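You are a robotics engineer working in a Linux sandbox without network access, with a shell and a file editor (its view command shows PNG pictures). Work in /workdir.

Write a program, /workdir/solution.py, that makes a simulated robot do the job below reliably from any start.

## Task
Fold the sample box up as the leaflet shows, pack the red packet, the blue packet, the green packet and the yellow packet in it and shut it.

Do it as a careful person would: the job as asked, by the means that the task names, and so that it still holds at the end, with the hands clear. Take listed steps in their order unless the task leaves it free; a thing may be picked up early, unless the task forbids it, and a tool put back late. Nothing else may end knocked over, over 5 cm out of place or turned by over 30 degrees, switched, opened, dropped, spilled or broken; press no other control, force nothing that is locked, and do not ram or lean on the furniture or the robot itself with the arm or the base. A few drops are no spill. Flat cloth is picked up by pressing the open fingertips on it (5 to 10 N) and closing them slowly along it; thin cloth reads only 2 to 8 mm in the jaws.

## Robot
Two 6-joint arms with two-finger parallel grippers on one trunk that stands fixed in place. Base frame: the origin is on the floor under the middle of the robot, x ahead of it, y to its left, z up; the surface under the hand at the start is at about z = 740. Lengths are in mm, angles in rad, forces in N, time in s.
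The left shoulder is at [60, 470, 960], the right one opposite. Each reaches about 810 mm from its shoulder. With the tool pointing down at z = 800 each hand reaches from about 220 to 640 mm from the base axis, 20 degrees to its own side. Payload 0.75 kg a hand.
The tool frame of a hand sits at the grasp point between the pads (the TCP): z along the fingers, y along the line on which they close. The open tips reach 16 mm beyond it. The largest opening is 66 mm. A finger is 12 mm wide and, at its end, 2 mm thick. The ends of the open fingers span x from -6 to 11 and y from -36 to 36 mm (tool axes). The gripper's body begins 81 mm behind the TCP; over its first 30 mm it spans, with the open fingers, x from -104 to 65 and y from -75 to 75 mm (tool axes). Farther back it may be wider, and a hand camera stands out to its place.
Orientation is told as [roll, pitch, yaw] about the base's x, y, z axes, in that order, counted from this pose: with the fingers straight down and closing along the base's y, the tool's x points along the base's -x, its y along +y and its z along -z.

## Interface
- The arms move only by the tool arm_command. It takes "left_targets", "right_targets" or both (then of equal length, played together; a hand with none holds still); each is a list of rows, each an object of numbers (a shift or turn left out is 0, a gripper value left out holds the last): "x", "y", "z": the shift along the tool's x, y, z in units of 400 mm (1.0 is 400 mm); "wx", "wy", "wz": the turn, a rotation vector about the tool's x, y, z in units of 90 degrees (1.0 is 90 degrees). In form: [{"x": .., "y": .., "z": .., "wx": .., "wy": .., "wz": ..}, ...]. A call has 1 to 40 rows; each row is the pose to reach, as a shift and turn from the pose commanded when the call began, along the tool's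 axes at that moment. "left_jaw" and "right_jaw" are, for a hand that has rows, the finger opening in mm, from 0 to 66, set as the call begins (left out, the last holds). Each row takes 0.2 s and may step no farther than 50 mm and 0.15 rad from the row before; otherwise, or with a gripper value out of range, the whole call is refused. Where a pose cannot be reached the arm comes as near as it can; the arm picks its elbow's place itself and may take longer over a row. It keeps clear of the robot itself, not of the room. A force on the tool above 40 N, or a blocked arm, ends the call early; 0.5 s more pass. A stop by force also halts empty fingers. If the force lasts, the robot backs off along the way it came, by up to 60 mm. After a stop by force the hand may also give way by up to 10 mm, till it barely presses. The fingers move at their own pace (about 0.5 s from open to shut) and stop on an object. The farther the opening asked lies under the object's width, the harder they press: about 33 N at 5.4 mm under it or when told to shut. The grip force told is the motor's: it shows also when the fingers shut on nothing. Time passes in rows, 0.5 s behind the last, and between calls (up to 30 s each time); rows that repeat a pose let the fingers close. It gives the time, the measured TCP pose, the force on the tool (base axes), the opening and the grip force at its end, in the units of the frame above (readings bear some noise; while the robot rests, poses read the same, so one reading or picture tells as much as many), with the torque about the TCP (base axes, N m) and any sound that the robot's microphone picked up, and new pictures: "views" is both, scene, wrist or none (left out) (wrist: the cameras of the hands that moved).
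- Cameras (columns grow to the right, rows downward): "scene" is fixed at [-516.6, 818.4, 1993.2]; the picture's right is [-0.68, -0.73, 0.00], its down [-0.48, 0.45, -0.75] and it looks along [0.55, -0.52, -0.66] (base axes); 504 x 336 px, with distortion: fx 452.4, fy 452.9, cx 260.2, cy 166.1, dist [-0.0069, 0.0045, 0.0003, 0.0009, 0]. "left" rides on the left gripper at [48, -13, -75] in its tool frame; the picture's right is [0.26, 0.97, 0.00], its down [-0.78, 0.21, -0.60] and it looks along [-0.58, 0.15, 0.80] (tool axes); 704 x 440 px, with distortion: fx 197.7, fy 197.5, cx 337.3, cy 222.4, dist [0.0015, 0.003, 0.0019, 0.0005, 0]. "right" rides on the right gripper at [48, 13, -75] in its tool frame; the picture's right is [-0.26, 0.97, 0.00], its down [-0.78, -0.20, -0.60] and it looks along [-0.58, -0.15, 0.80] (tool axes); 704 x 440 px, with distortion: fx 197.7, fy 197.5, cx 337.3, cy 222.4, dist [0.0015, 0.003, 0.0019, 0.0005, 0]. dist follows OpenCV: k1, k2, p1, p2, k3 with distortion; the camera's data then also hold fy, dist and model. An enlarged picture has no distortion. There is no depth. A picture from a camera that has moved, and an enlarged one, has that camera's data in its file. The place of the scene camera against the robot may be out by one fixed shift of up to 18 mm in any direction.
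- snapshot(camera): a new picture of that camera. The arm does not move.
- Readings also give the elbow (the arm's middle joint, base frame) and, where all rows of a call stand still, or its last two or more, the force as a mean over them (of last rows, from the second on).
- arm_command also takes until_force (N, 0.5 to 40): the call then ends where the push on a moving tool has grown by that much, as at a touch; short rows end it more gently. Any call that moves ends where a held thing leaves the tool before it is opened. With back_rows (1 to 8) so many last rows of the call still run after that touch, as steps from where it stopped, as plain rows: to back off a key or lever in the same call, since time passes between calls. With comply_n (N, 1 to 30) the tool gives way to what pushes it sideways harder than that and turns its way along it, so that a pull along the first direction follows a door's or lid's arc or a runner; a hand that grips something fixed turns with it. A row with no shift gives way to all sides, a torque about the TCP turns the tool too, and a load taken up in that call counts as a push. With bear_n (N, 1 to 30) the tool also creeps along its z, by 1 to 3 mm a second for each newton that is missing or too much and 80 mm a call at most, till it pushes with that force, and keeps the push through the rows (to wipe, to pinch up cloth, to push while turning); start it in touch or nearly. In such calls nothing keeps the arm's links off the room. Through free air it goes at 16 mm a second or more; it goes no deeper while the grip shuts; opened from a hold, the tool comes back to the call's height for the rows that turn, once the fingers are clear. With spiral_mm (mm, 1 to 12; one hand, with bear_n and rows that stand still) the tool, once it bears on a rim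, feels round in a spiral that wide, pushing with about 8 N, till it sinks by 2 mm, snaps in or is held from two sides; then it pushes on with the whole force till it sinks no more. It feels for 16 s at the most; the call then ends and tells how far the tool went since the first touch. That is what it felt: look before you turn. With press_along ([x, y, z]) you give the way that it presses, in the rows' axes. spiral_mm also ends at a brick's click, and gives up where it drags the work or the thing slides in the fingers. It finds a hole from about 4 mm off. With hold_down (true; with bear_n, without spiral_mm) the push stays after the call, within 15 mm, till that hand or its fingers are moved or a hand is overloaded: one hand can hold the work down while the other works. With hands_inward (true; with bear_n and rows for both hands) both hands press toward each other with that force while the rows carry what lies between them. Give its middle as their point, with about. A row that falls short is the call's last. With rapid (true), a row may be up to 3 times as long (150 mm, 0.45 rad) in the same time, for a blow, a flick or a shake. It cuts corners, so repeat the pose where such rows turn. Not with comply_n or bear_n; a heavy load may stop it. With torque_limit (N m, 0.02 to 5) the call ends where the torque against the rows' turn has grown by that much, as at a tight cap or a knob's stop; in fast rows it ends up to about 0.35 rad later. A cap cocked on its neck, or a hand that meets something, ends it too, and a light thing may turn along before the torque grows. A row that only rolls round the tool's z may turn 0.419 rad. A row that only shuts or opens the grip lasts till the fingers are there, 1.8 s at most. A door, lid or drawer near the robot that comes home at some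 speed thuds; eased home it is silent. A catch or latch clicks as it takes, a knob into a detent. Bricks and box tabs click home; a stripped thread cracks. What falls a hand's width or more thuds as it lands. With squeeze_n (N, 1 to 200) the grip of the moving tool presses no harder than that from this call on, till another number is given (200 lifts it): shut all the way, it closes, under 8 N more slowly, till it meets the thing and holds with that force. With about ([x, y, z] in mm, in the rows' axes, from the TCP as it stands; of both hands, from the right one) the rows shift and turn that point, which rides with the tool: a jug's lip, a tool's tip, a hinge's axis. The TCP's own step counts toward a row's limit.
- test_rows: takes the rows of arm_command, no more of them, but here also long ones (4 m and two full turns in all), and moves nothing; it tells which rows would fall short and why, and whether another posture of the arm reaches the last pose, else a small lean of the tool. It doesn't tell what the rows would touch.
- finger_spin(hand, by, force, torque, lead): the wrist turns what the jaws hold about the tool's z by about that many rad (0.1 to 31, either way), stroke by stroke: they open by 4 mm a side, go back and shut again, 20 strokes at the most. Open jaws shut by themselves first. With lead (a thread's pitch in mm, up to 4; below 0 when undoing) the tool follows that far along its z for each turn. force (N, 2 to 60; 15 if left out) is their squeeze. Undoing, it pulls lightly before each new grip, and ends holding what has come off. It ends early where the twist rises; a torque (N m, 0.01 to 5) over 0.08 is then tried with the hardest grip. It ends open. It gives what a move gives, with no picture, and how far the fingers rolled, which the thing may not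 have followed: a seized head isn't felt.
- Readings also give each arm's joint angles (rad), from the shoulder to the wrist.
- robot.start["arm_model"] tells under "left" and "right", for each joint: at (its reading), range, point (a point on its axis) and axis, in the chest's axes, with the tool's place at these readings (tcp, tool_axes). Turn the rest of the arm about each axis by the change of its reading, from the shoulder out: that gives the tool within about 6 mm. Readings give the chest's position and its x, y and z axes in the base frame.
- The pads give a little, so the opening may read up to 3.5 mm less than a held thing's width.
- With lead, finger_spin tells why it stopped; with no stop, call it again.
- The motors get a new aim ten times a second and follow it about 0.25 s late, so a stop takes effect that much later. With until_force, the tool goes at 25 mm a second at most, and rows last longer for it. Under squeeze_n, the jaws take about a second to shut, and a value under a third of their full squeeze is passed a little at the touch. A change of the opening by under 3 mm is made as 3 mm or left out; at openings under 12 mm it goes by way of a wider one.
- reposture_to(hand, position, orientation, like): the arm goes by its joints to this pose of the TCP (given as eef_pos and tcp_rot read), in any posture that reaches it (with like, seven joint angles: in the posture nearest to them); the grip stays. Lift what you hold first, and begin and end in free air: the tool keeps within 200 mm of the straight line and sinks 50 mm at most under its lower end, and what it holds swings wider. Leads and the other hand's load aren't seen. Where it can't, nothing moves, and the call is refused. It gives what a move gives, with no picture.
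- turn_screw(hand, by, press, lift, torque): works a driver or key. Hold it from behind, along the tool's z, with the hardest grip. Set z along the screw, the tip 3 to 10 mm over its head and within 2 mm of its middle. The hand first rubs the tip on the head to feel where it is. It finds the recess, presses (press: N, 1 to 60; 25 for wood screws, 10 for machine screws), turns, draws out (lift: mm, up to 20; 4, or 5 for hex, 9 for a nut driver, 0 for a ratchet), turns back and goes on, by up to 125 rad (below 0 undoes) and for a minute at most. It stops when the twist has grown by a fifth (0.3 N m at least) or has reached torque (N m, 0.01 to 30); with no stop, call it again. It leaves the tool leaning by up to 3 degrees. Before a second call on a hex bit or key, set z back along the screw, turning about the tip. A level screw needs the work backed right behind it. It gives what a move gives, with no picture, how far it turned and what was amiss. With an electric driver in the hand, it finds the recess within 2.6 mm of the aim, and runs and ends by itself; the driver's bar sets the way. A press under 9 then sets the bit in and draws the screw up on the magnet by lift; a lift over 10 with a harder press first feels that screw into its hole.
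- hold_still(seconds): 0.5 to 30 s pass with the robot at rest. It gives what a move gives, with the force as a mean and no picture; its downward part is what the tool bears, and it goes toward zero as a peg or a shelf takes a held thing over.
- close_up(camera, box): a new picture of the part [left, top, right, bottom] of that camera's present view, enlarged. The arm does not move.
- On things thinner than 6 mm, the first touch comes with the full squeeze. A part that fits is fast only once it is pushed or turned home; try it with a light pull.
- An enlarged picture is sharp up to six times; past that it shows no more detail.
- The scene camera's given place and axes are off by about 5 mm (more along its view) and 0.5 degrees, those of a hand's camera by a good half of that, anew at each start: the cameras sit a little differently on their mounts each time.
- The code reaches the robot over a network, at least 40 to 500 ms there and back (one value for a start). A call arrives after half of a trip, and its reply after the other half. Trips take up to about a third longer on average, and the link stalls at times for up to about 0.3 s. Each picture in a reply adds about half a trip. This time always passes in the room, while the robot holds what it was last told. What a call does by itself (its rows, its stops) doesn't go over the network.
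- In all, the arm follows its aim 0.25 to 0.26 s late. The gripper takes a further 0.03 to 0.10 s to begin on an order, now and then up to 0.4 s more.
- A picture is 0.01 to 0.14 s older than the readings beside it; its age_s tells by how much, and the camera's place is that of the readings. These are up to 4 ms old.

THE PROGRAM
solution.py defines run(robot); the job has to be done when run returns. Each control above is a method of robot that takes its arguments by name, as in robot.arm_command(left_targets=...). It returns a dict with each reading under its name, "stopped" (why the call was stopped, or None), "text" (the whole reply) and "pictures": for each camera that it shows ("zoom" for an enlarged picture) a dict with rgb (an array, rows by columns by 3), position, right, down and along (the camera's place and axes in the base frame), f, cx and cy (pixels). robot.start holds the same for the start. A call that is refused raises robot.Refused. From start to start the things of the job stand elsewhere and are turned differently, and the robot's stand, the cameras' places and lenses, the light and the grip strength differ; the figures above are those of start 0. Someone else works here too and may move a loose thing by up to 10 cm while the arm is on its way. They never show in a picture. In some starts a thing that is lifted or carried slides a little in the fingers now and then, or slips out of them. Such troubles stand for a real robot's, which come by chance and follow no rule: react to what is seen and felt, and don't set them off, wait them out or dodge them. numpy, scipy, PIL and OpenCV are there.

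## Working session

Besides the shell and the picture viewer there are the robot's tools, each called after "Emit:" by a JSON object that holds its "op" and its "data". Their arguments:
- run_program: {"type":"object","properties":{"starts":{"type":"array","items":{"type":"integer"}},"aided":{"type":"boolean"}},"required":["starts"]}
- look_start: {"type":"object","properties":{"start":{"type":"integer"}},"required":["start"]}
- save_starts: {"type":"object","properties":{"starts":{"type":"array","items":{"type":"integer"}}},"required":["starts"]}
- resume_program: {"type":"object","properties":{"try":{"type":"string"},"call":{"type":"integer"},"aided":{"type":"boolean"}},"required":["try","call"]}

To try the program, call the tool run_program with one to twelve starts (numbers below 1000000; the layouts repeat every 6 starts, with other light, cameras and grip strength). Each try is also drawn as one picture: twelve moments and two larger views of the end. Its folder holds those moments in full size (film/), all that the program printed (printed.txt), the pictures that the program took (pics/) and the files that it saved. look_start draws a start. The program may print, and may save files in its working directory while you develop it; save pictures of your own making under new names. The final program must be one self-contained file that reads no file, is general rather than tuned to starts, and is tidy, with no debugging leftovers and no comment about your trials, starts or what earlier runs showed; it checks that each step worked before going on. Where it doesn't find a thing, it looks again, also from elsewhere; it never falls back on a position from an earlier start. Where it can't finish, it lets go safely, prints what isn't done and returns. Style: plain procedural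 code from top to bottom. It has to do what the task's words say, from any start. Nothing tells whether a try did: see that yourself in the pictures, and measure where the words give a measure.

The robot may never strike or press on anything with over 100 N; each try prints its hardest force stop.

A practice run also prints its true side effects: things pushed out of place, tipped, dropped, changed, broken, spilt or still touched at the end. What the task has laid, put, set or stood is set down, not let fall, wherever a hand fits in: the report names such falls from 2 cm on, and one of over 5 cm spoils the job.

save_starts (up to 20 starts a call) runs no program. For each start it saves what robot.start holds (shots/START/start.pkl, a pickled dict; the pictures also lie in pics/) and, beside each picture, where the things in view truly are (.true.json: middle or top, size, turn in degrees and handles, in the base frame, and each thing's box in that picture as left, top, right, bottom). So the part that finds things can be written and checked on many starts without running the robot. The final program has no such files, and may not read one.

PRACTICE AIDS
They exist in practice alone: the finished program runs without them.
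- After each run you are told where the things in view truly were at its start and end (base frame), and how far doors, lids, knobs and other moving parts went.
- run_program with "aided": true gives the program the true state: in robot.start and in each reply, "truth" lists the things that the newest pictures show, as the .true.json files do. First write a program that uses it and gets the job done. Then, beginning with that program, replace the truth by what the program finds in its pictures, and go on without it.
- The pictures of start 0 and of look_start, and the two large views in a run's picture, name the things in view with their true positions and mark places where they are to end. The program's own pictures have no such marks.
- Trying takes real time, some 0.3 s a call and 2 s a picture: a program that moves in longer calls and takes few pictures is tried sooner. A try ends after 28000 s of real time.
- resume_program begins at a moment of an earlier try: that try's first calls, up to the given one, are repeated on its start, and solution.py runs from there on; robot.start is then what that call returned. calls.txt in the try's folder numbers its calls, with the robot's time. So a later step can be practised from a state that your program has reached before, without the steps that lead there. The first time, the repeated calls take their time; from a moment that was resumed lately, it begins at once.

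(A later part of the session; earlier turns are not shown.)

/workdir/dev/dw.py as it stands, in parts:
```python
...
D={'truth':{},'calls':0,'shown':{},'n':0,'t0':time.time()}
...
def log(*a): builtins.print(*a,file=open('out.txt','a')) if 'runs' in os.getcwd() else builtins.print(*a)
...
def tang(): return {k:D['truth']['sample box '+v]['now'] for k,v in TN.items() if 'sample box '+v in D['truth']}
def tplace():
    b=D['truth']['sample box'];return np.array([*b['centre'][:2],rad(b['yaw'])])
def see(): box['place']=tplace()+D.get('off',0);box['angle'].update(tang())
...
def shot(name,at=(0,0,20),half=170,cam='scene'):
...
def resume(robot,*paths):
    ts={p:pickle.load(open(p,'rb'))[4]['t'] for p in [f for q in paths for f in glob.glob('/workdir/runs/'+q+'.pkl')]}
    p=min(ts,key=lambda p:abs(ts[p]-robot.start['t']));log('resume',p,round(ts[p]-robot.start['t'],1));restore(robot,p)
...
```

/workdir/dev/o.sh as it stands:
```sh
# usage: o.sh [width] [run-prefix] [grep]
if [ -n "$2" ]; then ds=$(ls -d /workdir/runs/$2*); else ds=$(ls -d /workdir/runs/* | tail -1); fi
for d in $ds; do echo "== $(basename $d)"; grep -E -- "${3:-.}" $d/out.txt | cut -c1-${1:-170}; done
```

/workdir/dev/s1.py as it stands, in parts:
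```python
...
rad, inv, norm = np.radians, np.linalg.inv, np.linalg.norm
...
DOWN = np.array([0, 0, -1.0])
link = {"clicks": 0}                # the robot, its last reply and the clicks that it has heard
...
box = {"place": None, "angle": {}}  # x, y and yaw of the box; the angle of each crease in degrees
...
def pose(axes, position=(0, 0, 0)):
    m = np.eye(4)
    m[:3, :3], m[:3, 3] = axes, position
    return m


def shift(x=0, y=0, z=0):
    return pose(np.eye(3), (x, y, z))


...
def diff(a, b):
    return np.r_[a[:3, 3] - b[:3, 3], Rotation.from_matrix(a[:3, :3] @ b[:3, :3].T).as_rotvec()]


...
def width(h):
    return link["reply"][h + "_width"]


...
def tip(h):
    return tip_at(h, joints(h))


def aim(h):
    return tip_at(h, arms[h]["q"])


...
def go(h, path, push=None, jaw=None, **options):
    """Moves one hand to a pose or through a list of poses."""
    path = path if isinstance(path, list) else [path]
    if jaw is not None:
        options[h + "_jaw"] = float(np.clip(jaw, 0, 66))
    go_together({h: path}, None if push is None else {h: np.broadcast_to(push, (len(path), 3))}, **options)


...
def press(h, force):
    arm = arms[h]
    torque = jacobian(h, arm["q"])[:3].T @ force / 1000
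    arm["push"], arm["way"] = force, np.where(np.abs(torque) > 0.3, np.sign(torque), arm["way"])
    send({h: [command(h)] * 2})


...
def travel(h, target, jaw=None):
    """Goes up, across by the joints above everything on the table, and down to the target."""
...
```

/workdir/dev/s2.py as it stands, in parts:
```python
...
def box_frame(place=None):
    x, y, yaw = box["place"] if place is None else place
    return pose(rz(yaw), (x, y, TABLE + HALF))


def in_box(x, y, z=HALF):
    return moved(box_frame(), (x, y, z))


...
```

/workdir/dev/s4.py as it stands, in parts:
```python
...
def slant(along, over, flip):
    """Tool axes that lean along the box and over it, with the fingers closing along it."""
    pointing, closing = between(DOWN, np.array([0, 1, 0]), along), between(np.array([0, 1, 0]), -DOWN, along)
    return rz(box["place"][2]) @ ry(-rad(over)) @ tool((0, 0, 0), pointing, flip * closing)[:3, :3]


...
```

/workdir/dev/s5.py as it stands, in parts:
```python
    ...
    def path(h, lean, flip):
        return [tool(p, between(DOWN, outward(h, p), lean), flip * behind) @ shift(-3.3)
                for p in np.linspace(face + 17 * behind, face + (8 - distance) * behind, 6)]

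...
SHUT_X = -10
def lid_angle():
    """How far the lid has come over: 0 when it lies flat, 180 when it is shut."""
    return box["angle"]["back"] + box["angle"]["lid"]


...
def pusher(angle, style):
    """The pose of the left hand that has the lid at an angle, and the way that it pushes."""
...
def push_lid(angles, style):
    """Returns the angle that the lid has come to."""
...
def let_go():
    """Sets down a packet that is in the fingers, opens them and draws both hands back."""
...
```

View /workdir/dev/m.png

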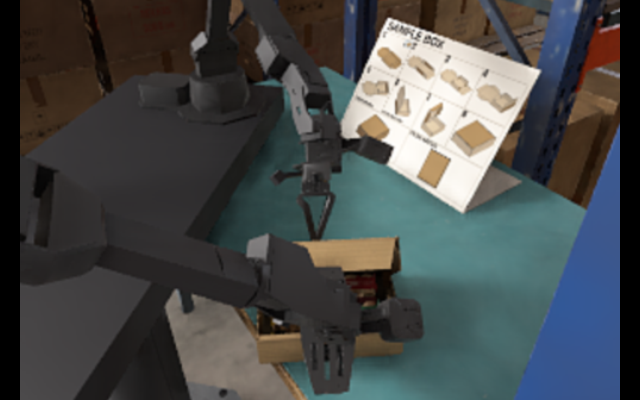

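```bash
cd /workdir && cat > dev/x1.py <<'E'
import sys;sys.path.insert(0,'/workdir/dev')
from dw import *
import dw
def horn(jaw,height,along=30,force=14,flip=1):
    def stance(j=jaw,z=height): return pose(slant(along,0,flip),in_box(SHUT_X,-83.5,z))@shift(-3.3,flip*j/2,-1)
    b=box_frame()[:3,1]
    travel("right",shift(*b*-25)@stance(24,46),jaw=24);box["place"]=box["place"]+4*b
    go("right",stance(24,46),step=6,rest=1,free=True,squeeze_n=200)
    go("right",stance(jaw,46),jaw=jaw,rest=2);go("right",stance(),push=5*DOWN,step=3);press("right",force*DOWN+3*b)
    box["place"]=box["place"]+diff(tip("right"),stance())[:3]*(.7,.7,0)
def rel():
    p=inv(box_frame(tplace()+D['off']))@tip('right');return f"R {p[1,3]:.1f},{p[2,3]:.1f} slant {np.degrees(np.arctan2(p[1,2],-p[2,2])):.1f} w{width('right'):.1f}"
def probe(tag,ends,limit=4):
    style=(-35,0,1);start=lid_angle()-8;first=pusher(start,style)[0]
    travel("left",shift(*box_frame()[:3,1]*30)@first,jaw=0);go("left",first,free=True)
    keep_=dw.state;dw.state=lambda *a:None;out=[]
    r=push_lid(np.linspace(start,ends[0],12),style)
    for e in ends[1:]:
        r=push_lid([e],style);t=tang();out.append(f"{e}:{t['back']+t['lid']:.0f}/{t['tuck']:.0f}/{norm(link['reply']['left_force']):.0f}N")
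        if r<e-limit: break
    log(tag,rel(),*out,'nw fw',t['near wing'],t['far wing'],'ns',t['near side'])
    return e,style
def undo(e,style):
    k=dw.state;push_lid(np.linspace(e,85,8),style);go('left',shift(*box_frame()[:3,1]*40)@aim('left'),push=np.zeros(3));let_go();see()
E
cat > solution.py <<'E'
exec(open('/workdir/dev/x1.py').read())
@guarded
def run(robot):
    resume(robot,'085_start46/ck_13')
    E=[120,124,127,130,133,136,140,144,148,152,156]
    undo(*probe('none',E[:7],3))
    horn(12,46);e=probe('jaw12',E);shot('j12',(0,-40,110),130);undo(*e)
    horn(16,37);e=probe('jaw16',E);shot('j16',(0,-40,110),130);undo(*e)
E
```

```text
(no output)
```

Emit:
{"op": "resume_program", "data": {"try": "085_start46", "call": 664, "aided": true}}

```text
start 46: the program ran to its end; ended at 1762 s after 21 calls; force stops 0; side effects: sample box roll is still touched; picture: runs/086_start46/film.png
truly, at the start (base frame, mm): sample box middle [369.0, 242.0, 741.0], turned 43.0 degrees; red packet middle [400.0, -16.0, 753.0], turned 22.0 degrees; sample box inside top [368.0, 243.0, 743.0], turned 43.0 degrees; blue packet middle [493.0, -61.0, 753.0], turned 70.0 degrees; green packet middle [516.0, 71.0, 753.0], turned 43.0 degrees; yellow packet middle [564.0, 16.0, 753.0], turned 44.0 degrees; sample box right side middle [462.0, 328.0, 741.0], turned to 0.0 degrees (shut 90.0, open 0.0); sample box right front ear middle [535.0, 250.0, 741.0], turned to -0.0 degrees (shut 90.0, open 0.0); sample box front wall middle [442.0, 164.0, 741.0], turned to -0.0 degrees (shut 90.0, open 0.0); sample box wall top middle [461.0, 143.0, 741.0], turned to -0.0 degrees (shut 90.0, open 0.0); leaflet middle [546.0, 482.0, 873.0], turned -43.0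 degrees; sample box right back ear middle [390.0, 406.0, 741.0], turned to 0.0 degrees (shut 90.0, open 0.0); sample box inner wall middle [480.0, 123.0, 741.0], turned to -0.0 degrees (shut 90.0, open 0.0); sample box back wall middle [297.0, 320.0, 741.0], turned to -0.0 degrees (shut 90.0, open 0.0); sample box left side middle [276.0, 156.0, 741.0], turned to 0.0 degrees (shut 90.0, open 0.0); sample box left front ear middle [350.0, 77.0, 741.0], turned to -0.0 degrees (shut 90.0, open 0.0)
truly, at the end (base frame, mm): sample box middle [455.0, -197.0, 744.0], turned 17.0 degrees; red packet middle [485.0, -148.0, 764.0], turned 15.0 degrees; sample box inside top [454.0, -195.0, 745.0], turned 17.0 degrees; blue packet middle [401.0, -173.0, 756.0], turned 16.0 degrees; green packet middle [501.0, -206.0, 761.0], turned 17.0 degrees; yellow packet middle [416.0, -231.0, 753.0], turned 18.0 degrees; sample box wall top middle [474.0, -275.0, 790.0], turned to 88.6 degrees (shut 90.0, open 0.0); sample box front wall middle [477.0, -276.0, 765.0], turned to 90.6 degrees (shut 90.0, open 0.0); sample box inner wall middle [475.0, -270.0, 766.0], turned to 90.6 degrees (shut 90.0, open 0.0); sample box lid flap middle [375.0, 34.0, 874.0], turned to 84.3 degrees (shut 90.0, open 0.0); sample box left front ear middle [406.0, -294.0, 759.0], turned to 90.9 degrees (shut 90.0, open 0.0); sample box lid middle [396.0, -18.0, 815.0], turned to -0.7 degrees (shut 90.0, open 0.0); sample box right front ear middle [545.0, -252.0, 772.0], turned to 90.9 degrees (shut 90.0, open 0.0); sample box left lid wing middle [302.0, -53.0, 825.0], turned to 85.4 degrees (shut 90.0, open 0.0); sample box left side middle [356.0, -227.0, 760.0], turned to 89.2 degrees (shut 90.0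, open 0.0); sample box right lid wing middle [490.0, 2.0, 841.0], turned to 85.8 degrees (shut 90.0, open 0.0)
truly, parts that move: sample box right side turns from 90 (shut) to 0 (open) degrees: 0 at the start, 0 to 137.3 on the way, 89.2 at the end; sample box right front ear turns from 90 (shut) to 0 (open) degrees: -0 at the start, -4 to 138.9 on the way, 90.9 at the end; sample box front wall turns from 90 (shut) to 0 (open) degrees: -0 at the start, -4.8 to 90.8 on the way, 90.6 at the end; sample box wall top turns from 90 (shut) to 0 (open) degrees: -0 at the start, -0.8 to 98.2 on the way, 88.6 at the end; sample box right back ear turns from 90 (shut) to 0 (open) degrees: 0 at the start, -4.2 to 137.7 on the way, 83.5 at the end; sample box inner wall turns from 90 (shut) to 0 (open) degrees: -0 at the start, -0.2 to 108.9 on the way, 90.6 at the end; sample box back wall turns from 90 (shut) to 0 (open) degrees: -0 at the start, -2 to 57.4 on the way, 30.2 at the end; sample box left side turns from 90 (shut) to 0 (open) degrees: 0 at the start, 0 to 136.9 on the way, 89.2 at the end
```

```bash
cd /workdir && sh dev/o.sh 260
```

```text
== 086_start46
resume /workdir/runs/085_start46/ck_13.pkl -0.4
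none R 8.6,313.3 slant 22.2 w5.6 124:61/84/6N 127:61/84/6N 130:61/84/7N 133:60/84/6N 136:60/84/7N 140:60/84/8N nw fw 85.4 85.8 ns 89.1
Traceback (most recent call last):
  File "/workdir/dev/dw.py", line 61, in run
    try: f(robot)
         ~^^^^^^^
  File "solution.py", line 7, in run
    horn(12,46);e=probe('jaw12',E);shot('j12',(0,-40,110),130);undo(*e)
                  ~~~~~^^^^^^^^^^^
  File "<string>", line 17, in probe
  File "/workdir/dev/s5.py", line 221, in push_lid
    go("left", list(path), push=pushes, step=14, rest=1)
    ~~^^^^^^^^^^^^^^^^^^^^^^^^^^^^^^^^^^^^^^^^^^^^^^^^^^
  File "/workdir/dev/s1.py", line 319, in go
    go_together({h: path}, None if push is None else {h: np.broadcast_to(push, (len(path), 3))}, **options)
    ~~~~~~~~~~~^^^^^^^^^^^^^^^^^^^^^^^^^^^^^^^^^^^^^^^^^^^^^^^^^^^^^^^^^^^^^^^^^^^^^^^^^^^^^^^^^^^^^^^^^^^^
  File "/workdir/dev/s1.py", line 294, in go_together
    raise RuntimeError(f"the {h} hand cannot reach there")
RuntimeError: the left hand cannot reach there
```

```bash
cd /workdir && cat > solution.py <<'E'
exec(open('/workdir/dev/x1.py').read())
@guarded
def run(robot):
    resume(robot,'085_start46/ck_13')
    E=[120,124,127,130,133,136,140,144,148,152,156,160]
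    horn(16,37);e=probe('jaw16',E,3);shot('j16',(0,-40,110),130);undo(*e)
    horn(14,46,45);undo(*probe('slant45',E[:7],3))
    horn(12,46);e=probe('jaw12',E,3);shot('j12',(0,-40,110),130);undo(*e)
E
```

```text
(no output)
```

Emit:
{"op": "resume_program", "data": {"try": "085_start46", "call": 664, "aided": true}}

```text
start 46: the program ran to its end; ended at 1881 s after 72 calls; force stops 0; side effects: none; picture: runs/087_start46/film.png
truly, at the start (base frame, mm): sample box middle [369.0, 242.0, 741.0], turned 43.0 degrees; red packet middle [400.0, -16.0, 753.0], turned 22.0 degrees; sample box inside top [368.0, 243.0, 743.0], turned 43.0 degrees; blue packet middle [493.0, -61.0, 753.0], turned 70.0 degrees; green packet middle [516.0, 71.0, 753.0], turned 43.0 degrees; yellow packet middle [564.0, 16.0, 753.0], turned 44.0 degrees; sample box right side middle [462.0, 328.0, 741.0], turned to 0.0 degrees (shut 90.0, open 0.0); sample box right front ear middle [535.0, 250.0, 741.0], turned to -0.0 degrees (shut 90.0, open 0.0); sample box front wall middle [442.0, 164.0, 741.0], turned to -0.0 degrees (shut 90.0, open 0.0); sample box wall top middle [461.0, 143.0, 741.0], turned to -0.0 degrees (shut 90.0, open 0.0); leaflet middle [546.0, 482.0, 873.0], turned -43.0 degrees; sample box right back ear middle [390.0, 406.0, 741.0], turned to 0.0 degrees (shut 90.0, open 0.0); sample box inner wall middle [480.0, 123.0, 741.0], turned to -0.0 degrees (shut 90.0, open 0.0); sample box back wall middle [297.0, 320.0, 741.0], turned to -0.0 degrees (shut 90.0, open 0.0); sample box left side middle [276.0, 156.0, 741.0], turned to 0.0 degrees (shut 90.0, open 0.0); sample box left front ear middle [350.0, 77.0, 741.0], turned to -0.0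 degrees (shut 90.0, open 0.0)
truly, at the end (base frame, mm): sample box middle [405.0, -14.0, 741.0], turned 14.0 degrees; red packet middle [439.0, 31.0, 756.0], turned 12.0 degrees; sample box inside top [405.0, -13.0, 743.0], turned 14.0 degrees; blue packet middle [353.0, 12.0, 756.0], turned 14.0 degrees; green packet middle [453.0, -28.0, 756.0], turned 14.0 degrees; yellow packet middle [366.0, -50.0, 756.0], turned 15.0 degrees; sample box lid flap middle [374.0, 114.0, 936.0], turned to 79.4 degrees (shut 90.0, open 0.0); sample box lid middle [373.0, 115.0, 853.0], turned to 28.9 degrees (shut 90.0, open 0.0); sample box wall top middle [424.0, -91.0, 792.0], turned to 88.7 degrees (shut 90.0, open 0.0); sample box left lid wing middle [282.0, 75.0, 861.0], turned to 85.5 degrees (shut 90.0, open 0.0); sample box right lid wing middle [473.0, 121.0, 861.0], turned to 86.0 degrees (shut 90.0, open 0.0); sample box front wall middle [424.0, -94.0, 767.0], turned to 89.4 degrees (shut 90.0, open 0.0); sample box inner wall middle [423.0, -87.0, 767.0], turned to 90.5 degrees (shut 90.0, open 0.0); sample box left side middle [306.0, -38.0, 767.0], turned to 89.2 degrees (shut 90.0, open 0.0); sample box right side middle [504.0, 10.0, 767.0], turned to 89.2 degrees (shut 90.0, open 0.0); leaflet middle [546.0, 482.0, 873.0], turned -43.0 degrees
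truly, parts that move: sample box right side turns from 90 (shut) to 0 (open) degrees: 0 at the start, 0 to 89.2 on the way, 89.2 at the end; sample box right front ear turns from 90 (shut) to 0 (open) degrees: -0 at the start, -0 to -0 on the way, -0 at the end; sample box front wall turns from 90 (shut) to 0 (open) degrees: -0 at the start, -0 to 90.6 on the way, 89.4 at the end; sample box wall top turns from 90 (shut) to 0 (open) degrees: -0 at the start, -0 to 88.7 on the way, 88.7 at the end; sample box right back ear turns from 90 (shut) to 0 (open) degrees: 0 at the start, 0 to 86.1 on the way, 86.1 at the end; sample box inner wall turns from 90 (shut) to 0 (open) degrees: -0 at the start, -0 to 90.9 on the way, 90.5 at the end; sample box back wall turns from 90 (shut) to 0 (open) degrees: -0 at the start, -0 to 90.5 on the way, 47.5 at the end; sample box left side turns from 90 (shut) to 0 (open) degrees: 0 at the start, 0 to 89.2 on the way, 89.2 at the end
```

```bash
cd /workdir && sh dev/o.sh 280 | head -12
```

```text
== 087_start46
resume /workdir/runs/085_start46/ck_13.pkl -0.4
jaw16 R -76.6,28.1 slant 29.2 w18.5 124:122/84/7N 127:125/84/7N 130:129/84/7N 133:129/83/17N 136:130/79/18N 140:130/78/27N nw fw 85.4 85.8 ns 89.1
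slant45 R -81.9,46.2 slant 44.8 w15.4 124:123/78/6N 127:126/78/7N 130:130/78/8N 133:134/78/8N 136:137/78/9N 140:141/78/8N nw fw 86.7 86.8 ns 89.2
jaw12 R -79.3,41.0 slant 29.5 w13.4 124:123/78/6N 127:126/78/5N 130:129/78/7N 133:132/78/7N 136:136/78/8N 140:140/78/7N 144:144/78/7N 148:147/78/15N 152:147/79/23N nw fw 87.1 87.1 ns 89.2
```

```bash
cd /workdir && wc -l dev/s*.py
```

```text
  359 dev/s1.py
  478 dev/s2.py
  287 dev/s3.py
  300 dev/s4.py
  355 dev/s5.py
 1779 total
```

```bash
cd /workdir && cat dev/s5.py
```

```text
# ---------------------------------------------------------------- the packets

LOOKOUTS = (("right", 400, -280), ("right", 530, -280), ("right", 450, -50), ("left", 450, 100), ("right", 450, -450))
SLOTS = [(43, 33), (-43, 33), (43, -24), (-43, -24)]


def look_down(h, x, y):
    park(HANDS[h == "left"])
    travel(h, camera_at(h, np.array([x - 70, y, TABLE + 320]), np.array([x, y, TABLE])), jaw=6)
    return take_view(h)


def survey(colours):
    """Finds packets, looking from one place after another until each has been seen well."""
    seen = {colour: [] for colour in colours}
    for h, x, y in LOOKOUTS:
        view = look_down(h, x, y)
        keep([view], ("packets",))  #dev
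        for colour in colours:
            seen[colour] += filter(None, [find_packet(colour, view)])
        if all(any(p["match"] > 0.5 for p in found) for found in seen.values()):
            break
    for colour in colours:
        packets[colour] = max(seen[colour], key=lambda p: p["match"], default=None) or find_packet(colour, take_view("scene"))
        if not packets[colour]:
            del packets[colour]
            raise RuntimeError(f"the {colour} packet is nowhere to be seen")
        show_packet(colour, f"survey {h} {x} {y}")  #dev


def confirm(h, colour):
    """Looks down at a packet between the open fingers; tells whether it lies where it was thought to."""
    view, expected = take_view(h), packets[colour]["pose"]
    keep([view], ("packets",))  #dev
    seen = find_packet(colour, view)
    if not seen or seen["match"] < 0.2:
        survey([colour])
        return False
    seen["pose"] = min((seen["pose"] @ pose(rz(a)) for a in (0, np.pi)), key=lambda p: abs(diff(p, expected)[5]))
    packets[colour] = seen
    show_packet(colour, "confirm")  #dev
    return seen["match"] > 0.45 and norm(diff(seen["pose"], expected) * np.repeat([1, 50], 3)) < 12


def clearance(colour, place):
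    """The gap between a packet, were it at a place, and the nearest other packet."""
    def gap(a, b):
        local = moved(inv(a) @ b, PACKET_CORNERS)[:, :2]
        return (np.maximum(local.min(0), -local.max(0)) - PACKET[:2] / 2).max()

    return min([max(gap(place, p["pose"]), gap(p["pose"], place)) for c, p in packets.items() if c != colour], default=99)


def is_packed(colour, margin=0):
    corners = moved(inv(box_frame()) @ packets[colour]["pose"], PACKET_CORNERS)
    return (np.abs(corners[:, :2] - (0, 4)) - margin < (94, 72)).all()


def draw_nearer(colour, distance):
    """Pushes a packet towards the right arm with shut fingers."""
    at = packets[colour]["pose"]
    along = at[:3, :2].T @ outward("right", at[:3, 3])
    axis = np.abs(along).argmax()
    behind = at[:3, axis] * np.sign(along[axis])
    face = at[:3, 3] + behind * PACKET[axis] / 2 - 9 * DOWN

    def path(h, lean, flip):
        return [tool(p, between(DOWN, outward(h, p), lean), flip * behind) @ shift(-3.3)
                for p in np.linspace(face + 17 * behind, face + (8 - distance) * behind, 6)]

    around = obstacles()
    h, *style = choose(lambda h, lean, flip: lean / 30 + risk(h, path(h, lean, flip), 0, around),
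                       HANDS, range(0, 50, 7), (1, -1))
    park(HANDS[h == "left"])
    travel(h, shift(z=40) @ path(h, *style)[0], jaw=0)
    go(h, path(h, *style)[0], step=10, free=True)
    go(h, path(h, *style)[1:], step=12)
    state("  raked", h)  #dev
    lift_off(h)
    survey([colour])


def move_packet(colour, goal):
    """Picks a packet up across its width, sets it down at the goal and looks where it has got to."""
    def grip(lean, flip):
        return tool((8 * np.sin(rad(lean)), 0, 11), between(DOWN, np.array([1, 0, 0]), lean), (0, flip, 0)) @ shift(-3.3)

    def cost(h, lean, flip, half_turn):
        ends = packets[colour]["pose"], goal @ pose(rz(half_turn))
        take, leave = (end @ grip(lean, flip) for end in ends)
        poses = [take, leave] + [shift(z=72) @ blend(take, leave, part) for part in np.linspace(0, 1, 7)]
        return risk(h, poses, 60, around) + abs(lean) / 20 + diff(*ends)[5] ** 2 / 4 + (h == "left")

    around, options = obstacles(), (HANDS, (0, -10, 10, -20, 20, -28, 28), (1, -1), (0, np.pi))
    beyond = norm((packets[colour]["pose"][:3, 3] - SHOULDER["right"])[:2]) - 570
    if beyond > 20 and not is_packed(colour, 30) and min(itertools.starmap(cost, itertools.product(*options))) > 6:
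        return draw_nearer(colour, min(beyond + 20, 130))
    h, *style, half_turn = choose(cost, *options)
    park(HANDS[h == "left"])
    travel(h, shift(z=55) @ packets[colour]["pose"] @ grip(*style), jaw=66)
    if not confirm(h, colour):
        return
    take, leave = packets[colour]["pose"] @ grip(*style), goal @ pose(rz(half_turn)) @ grip(*style)
    go(h, [shift(z=40) @ take, take], step=12, rest=1, free=True)
    set_jaw(h, 30, squeeze_n=7)
    state("  grip", h)  #dev
    leave = shift(z=tip(h)[2, 3] - take[2, 3]) @ leave
    for target in (shift(z=72) @ take, shift(z=72) @ leave, shift(z=10) @ leave, shift(z=-1) @ leave):
        arms[h]["laden"] = 41 < width(h) < 53
        if not arms[h]["laden"]:
            set_jaw(h, 60)
            lift_off(h)
            return survey([colour])
        go(h, target, step=np.clip(norm(diff(target, aim(h))[:3]) / 3, 4, 20), rest=1)
        state("  carry", h)  #dev
    arms[h]["laden"] = False
    set_jaw(h, width(h) + 7)
    lift_off(h, 62)
    set_jaw(h, 66)
    packets[colour]["pose"] = goal
    confirm(h, colour)


def in_the_way(place):
    """Whether a packet at a place would lie where the box is folded."""
    x, y, _ = moved(place, PACKET_CORNERS).T
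    return (y > np.select([x < 415, x < 535], [-195, -160], -88)).any()


def free_place(colour, view):
    """The nearest place on the cloth that has room for a packet, or None."""
    ground = np.array(list(itertools.product(np.linspace(-33, 33, 7), np.linspace(-20, 20, 5), [0])))
    for x, y in itertools.product(range(400, 641, 5), range(-115, -420, -5)):
        place = shift(x, y, TABLE + 1)
        if in_the_way(shift(-6, 6) @ place) or clearance(colour, place) < 16:
            continue
        if (sample(view["tone"], project(view, moved(place, ground))[0]) < 0).mean() > 0.95:
            return place
    return None


def clear_table():
    """Moves packets that lie where the box will be folded to free places at the right, as far as there is room."""
    survey(COLOURS)
    for _ in range(16):
        colour = next((c for c in COLOURS if in_the_way(packets[c]["pose"])), None)
        place = free_place(colour, look_down("right", 540, -220)) if colour else None
        if place is None:
            return
        move_packet(colour, place)


def pack():
    """Lays the packets in the box, and looks whether they are all there."""
    places = SLOTS + list(itertools.product((50, -50, 0), range(48, -41, -4)))
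    survey(COLOURS)
    for _ in range(24):
        colour = next(itertools.filterfalse(is_packed, COLOURS), None)
        if colour:
            goals = [box_frame() @ shift(x, y, HALF) for x, y in places]
            move_packet(colour, max(goals, key=lambda g: min(clearance(colour, g), 5)))
            continue
        view = look("back", "lid")[-1]
        seen = {c: find_packet(c, view) for c in COLOURS}
        astray = [c for c, p in seen.items() if not p or norm(diff(p["pose"], packets[c]["pose"])[:2]) > 40]
        if astray:
            survey(astray)
        if all(map(is_packed, COLOURS)):
            return
    raise RuntimeError("the packets would not all go into the box")


# ---------------------------------------------------------------- shutting the box

SHUT_X = -10


def lid_angle():
    """How far the lid has come over: 0 when it lies flat, 180 when it is shut."""
    return box["angle"]["back"] + box["angle"]["lid"]


def brace_front():
    """Sets the right fingers astride the front wall: they hold the box, and the upper one is a ramp for the tuck."""
    def stance(over, flip, jaw=16, height=37):
        return pose(slant(30, over, flip), in_box(SHUT_X, -83.5, height)) @ shift(-3.3, flip * jaw / 2, -1)

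    style = choose(lambda over, flip: over / 10 + risk("right", [stance(over, flip, 24)], 24), (0, 5, 10), (1, -1))
    backwards = box_frame()[:3, 1]
    travel("right", shift(*backwards * -25) @ stance(*style, 24, 46), jaw=24)
    # The lower finger nudges the box, so that the upper one comes down inside the wall.
    box["place"] = box["place"] + 4 * backwards
    go("right", stance(*style, 24, 46), step=6, rest=1, free=True, squeeze_n=200)
    state(" nudged", "right")  #dev
    go("right", stance(*style, 16, 46), jaw=16, rest=2)
    state(" astride", "right")  #dev
    go("right", stance(*style), push=5 * DOWN, step=3)
    press("right", 14 * DOWN + 3 * backwards)
    state(" horn", "right")  #dev
    slip = diff(tip("right"), stance(*style))[:3]
    if norm(slip) > 18:
        raise RuntimeError("the fingers missed the front wall")
    box["place"] = box["place"] + slip * (0.7, 0.7, 0)


def pusher(angle, style):
    """The pose of the left hand that has the lid at an angle, and the way that it pushes."""
    lid = box["angle"]["lid"]
    share, spot = 0.15 if lid < 8 else 0.35, np.interp(angle, (60, 125), (270, 245))
    if lid > 45:  # a lid that is already bent far is pushed at its crease, so that the back wall rises first
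        share, spot = 0.15, np.interp(angle, (148, 154), (150, 245))
    bent = max(angle - 90, lid + (angle - lid_angle()) * share)
    return touch("lid", {"back": angle - bent, "lid": bent}, slant(*style), (SHUT_X, spot))


def push_lid(angles, style):
    """Returns the angle that the lid has come to."""
    path, inward = zip(*[pusher(a, style) for a in angles])
    pushes = np.interp(angles, (90, 100, 155, 165), (1.8, 3, 3, 6))[:, None] * inward
    go("left", list(path), push=pushes, step=14, rest=1)
    state(f" {angles[-1]:.0f}")  #dev
    return angles[-1] - diff(aim("left"), tip("left"))[:3] @ inward[-1] / 2


def tuck_in(style):
    """Eases the tuck down the ramp of the right finger, backing off a little where it sticks."""
    for patience in (6, 9):
        for end in (149, 155, 160, *range(164, 181, 2)):
            reached = push_lid([end - 2, end], style)
            if reached > 169:
                return
            if reached < end - patience:
                break
        push_lid(np.linspace(end, min(reached, 154) - 6, 4), style)
    raise RuntimeError("the lid met an obstacle")


def press_home(style):
    """Presses the lid down until its flaps stand on the floor, and lets go."""
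    home = pusher(180, style)[0]
    for force in (4, 8, 11, 14, 17):
        go("left", home, push=force * DOWN, step=6, rest=2)
        state(f" home {force}", "left")  #dev
        if tip("left")[2, 3] < home[2, 3] - 6:
            break
    wait(12)
    # Only friction holds the lid, so the finger eases off towards the front and keeps the tuck against the wall.
    forwards = -box_frame()[:3, 1]
    for ahead, up, part in ((6, 0, 0.6), (10, 0, 0.3), (14, 0, 0), (22, 12, 0)):
        go("left", shift(*ahead * forwards - up * DOWN) @ home, push=part * force * DOWN, step=1.5)
        state(f" ease {ahead}", "left")  #dev
    lift_off("left", 70)


def shut():
    """Pushes the lid over with a finger of the left hand, so that the wings and the tuck slide into the box."""
    tucked, around = lid_angle() > 164, obstacles(with_children("back"))
    if not tucked:
        brace_front()
        if lid_angle() > 110:
            look("back", "lid", hands=["left"])
    start = lid_angle() - 8
    style = choose(lambda *s: (abs(s[0] + 45) + s[1]) / 20 + risk(
        "left", [pusher(a, s)[0] for a in np.linspace(start, 180, 6)], 0, around), (-35, -45, -52), (0, 10, 20), (1, -1))
    first = pusher(start, style)[0]
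    travel("left", shift(*box_frame()[:3, 1] * 30) @ first, jaw=0)
    go("left", first, free=True)
    if not tucked:
        push_lid(np.linspace(start, max(start, 143), 16), style)
        tuck_in(style)
        go("right", aim("right"), push=np.zeros(3))
        go("right", aim("right") @ shift(z=-40), step=10, free=True)
        state(" horn out")  #dev
    press_home(style)
    box["angle"].update(back=89, lid=92)
    look("back", "lid")
    if lid_angle() > 160:  # a small gap shows only from low down
        travel("left", camera_at("left", in_box(0, 250, 180), in_box(0, -20, 50)))
        view = take_view("left")
        keep([view], ("back", "lid"))  #dev
        box["angle"].update(max(({"back": 88, "lid": a} for a in range(92, 64, -1)),
                                key=lambda angles: view["tone"][render(view, panel_frames(angles)) > 0].sum()))
        compare("low", mismatch([view]))  #dev
        park("left")
    if lid_angle() < 178:
        raise RuntimeError("the lid did not stay shut")


# ---------------------------------------------------------------- the job

def let_go():
    """Sets down a packet that is in the fingers, opens them and draws both hands back."""
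    for h in HANDS[::-1]:
        arms[h]["q"] = joints(h)
        if arms[h].pop("laden", False):
            send({h: [shift(z=TABLE + 12 - tip(h)[2, 3]) @ command(h)]}, until_force=8)
        if tip(h)[2, 3] < TABLE + 230:
            go(h, tip(h), push=np.zeros(3), jaw=width(h) + 20, rest=2)
            ways = [shift(z=up) @ aim(h) @ shift(z=-back) for up, back in ((15, 45), (0, 45), (40, 0))]
            go(h, min(ways, key=lambda p: strain(h, p, 30) == np.inf), step=12)
    park_all()


def attempt(step, place, loose, *arguments):
    """Does a step with the box at a place. After a mishap it lets go, looks at the box and begins the step anew."""
    for retry in range(4):
        try:
            if retry:
                let_go()
                if arms["right"]["sightings"]:
                    look(*loose)
            if place is not None:
                carry(place)
            step(*arguments)
            return True
        except (RuntimeError, link["robot"].Refused) as mishap:
            print(f"{step.__name__}: {mishap}")
            log("MISHAP", step.__name__, mishap, f"c{D['calls']}")  #dev
            state("  mishap")  #dev
    return False


def run(robot):
    link.update(robot=robot, reply=robot.start)
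    start_arms()
    # Where the box has to lie for the arms to reach it from the sides that each step needs.
    for_sides, for_front, for_wings, for_lid, for_packing = (np.array([x, y, rad(yaw)]) for x, y, yaw in (
        (415, 120, 22), (418, 45, 0), (472, 0, 15), (420, 20, 0), (410, -25, 15)))
    steps = [
        ("find the blank", find_blank, None, []),
        ("clear a place for it", clear_table, None, []),
        ("lay it within reach", lay_blank, None, [], for_sides),
        ("fold up the far side", stand_up, None, ["far side"], "far side", 139, for_sides),
        ("fold up the near side", stand_up, None, ["near side"], "near side", 139, for_sides),
        ("fold in the front ears", fold_ears, for_front, ["near front ear", "far front ear"], "right", "front"),
        ("fold in the back ears", fold_ears, for_front, ["near back ear", "far back ear"], "left", "back"),
        ("roll the front wall", lock_front, for_front, ["front"]),
        ("crease the far wing", stand_up, for_wings, ["far wing"], "far wing", 147, for_wings),
        ("crease the near wing", stand_up, for_wings, ["near wing"], "near wing", 147, for_wings),
        ("crease the tuck", stand_up, for_wings, ["tuck"], "tuck", 143, for_wings),
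        ("raise the lid", raise_lid, for_lid, ["back", "lid"]),
        ("pack the packets", pack, for_packing, ["back", "lid"]),
        ("shut the box", shut, for_packing, ["back", "lid"]),
    ]
    for i, (_, *step) in enumerate(steps):
        if i < D.get("step", 0): continue  #dev
        D["step"] = i; log("=== STEP", i, steps[i][0]); checkpoint(f"{i:02d}")  #dev
        if not attempt(*step):
            print("Not done:", "; ".join(s[0] for s in steps[i:]))
            log("NOT DONE", steps[i][0])  #dev
            attempt(let_go, None, [])
            return
    print("The box is folded, packed and shut.")
    log("DONE")  #dev
```

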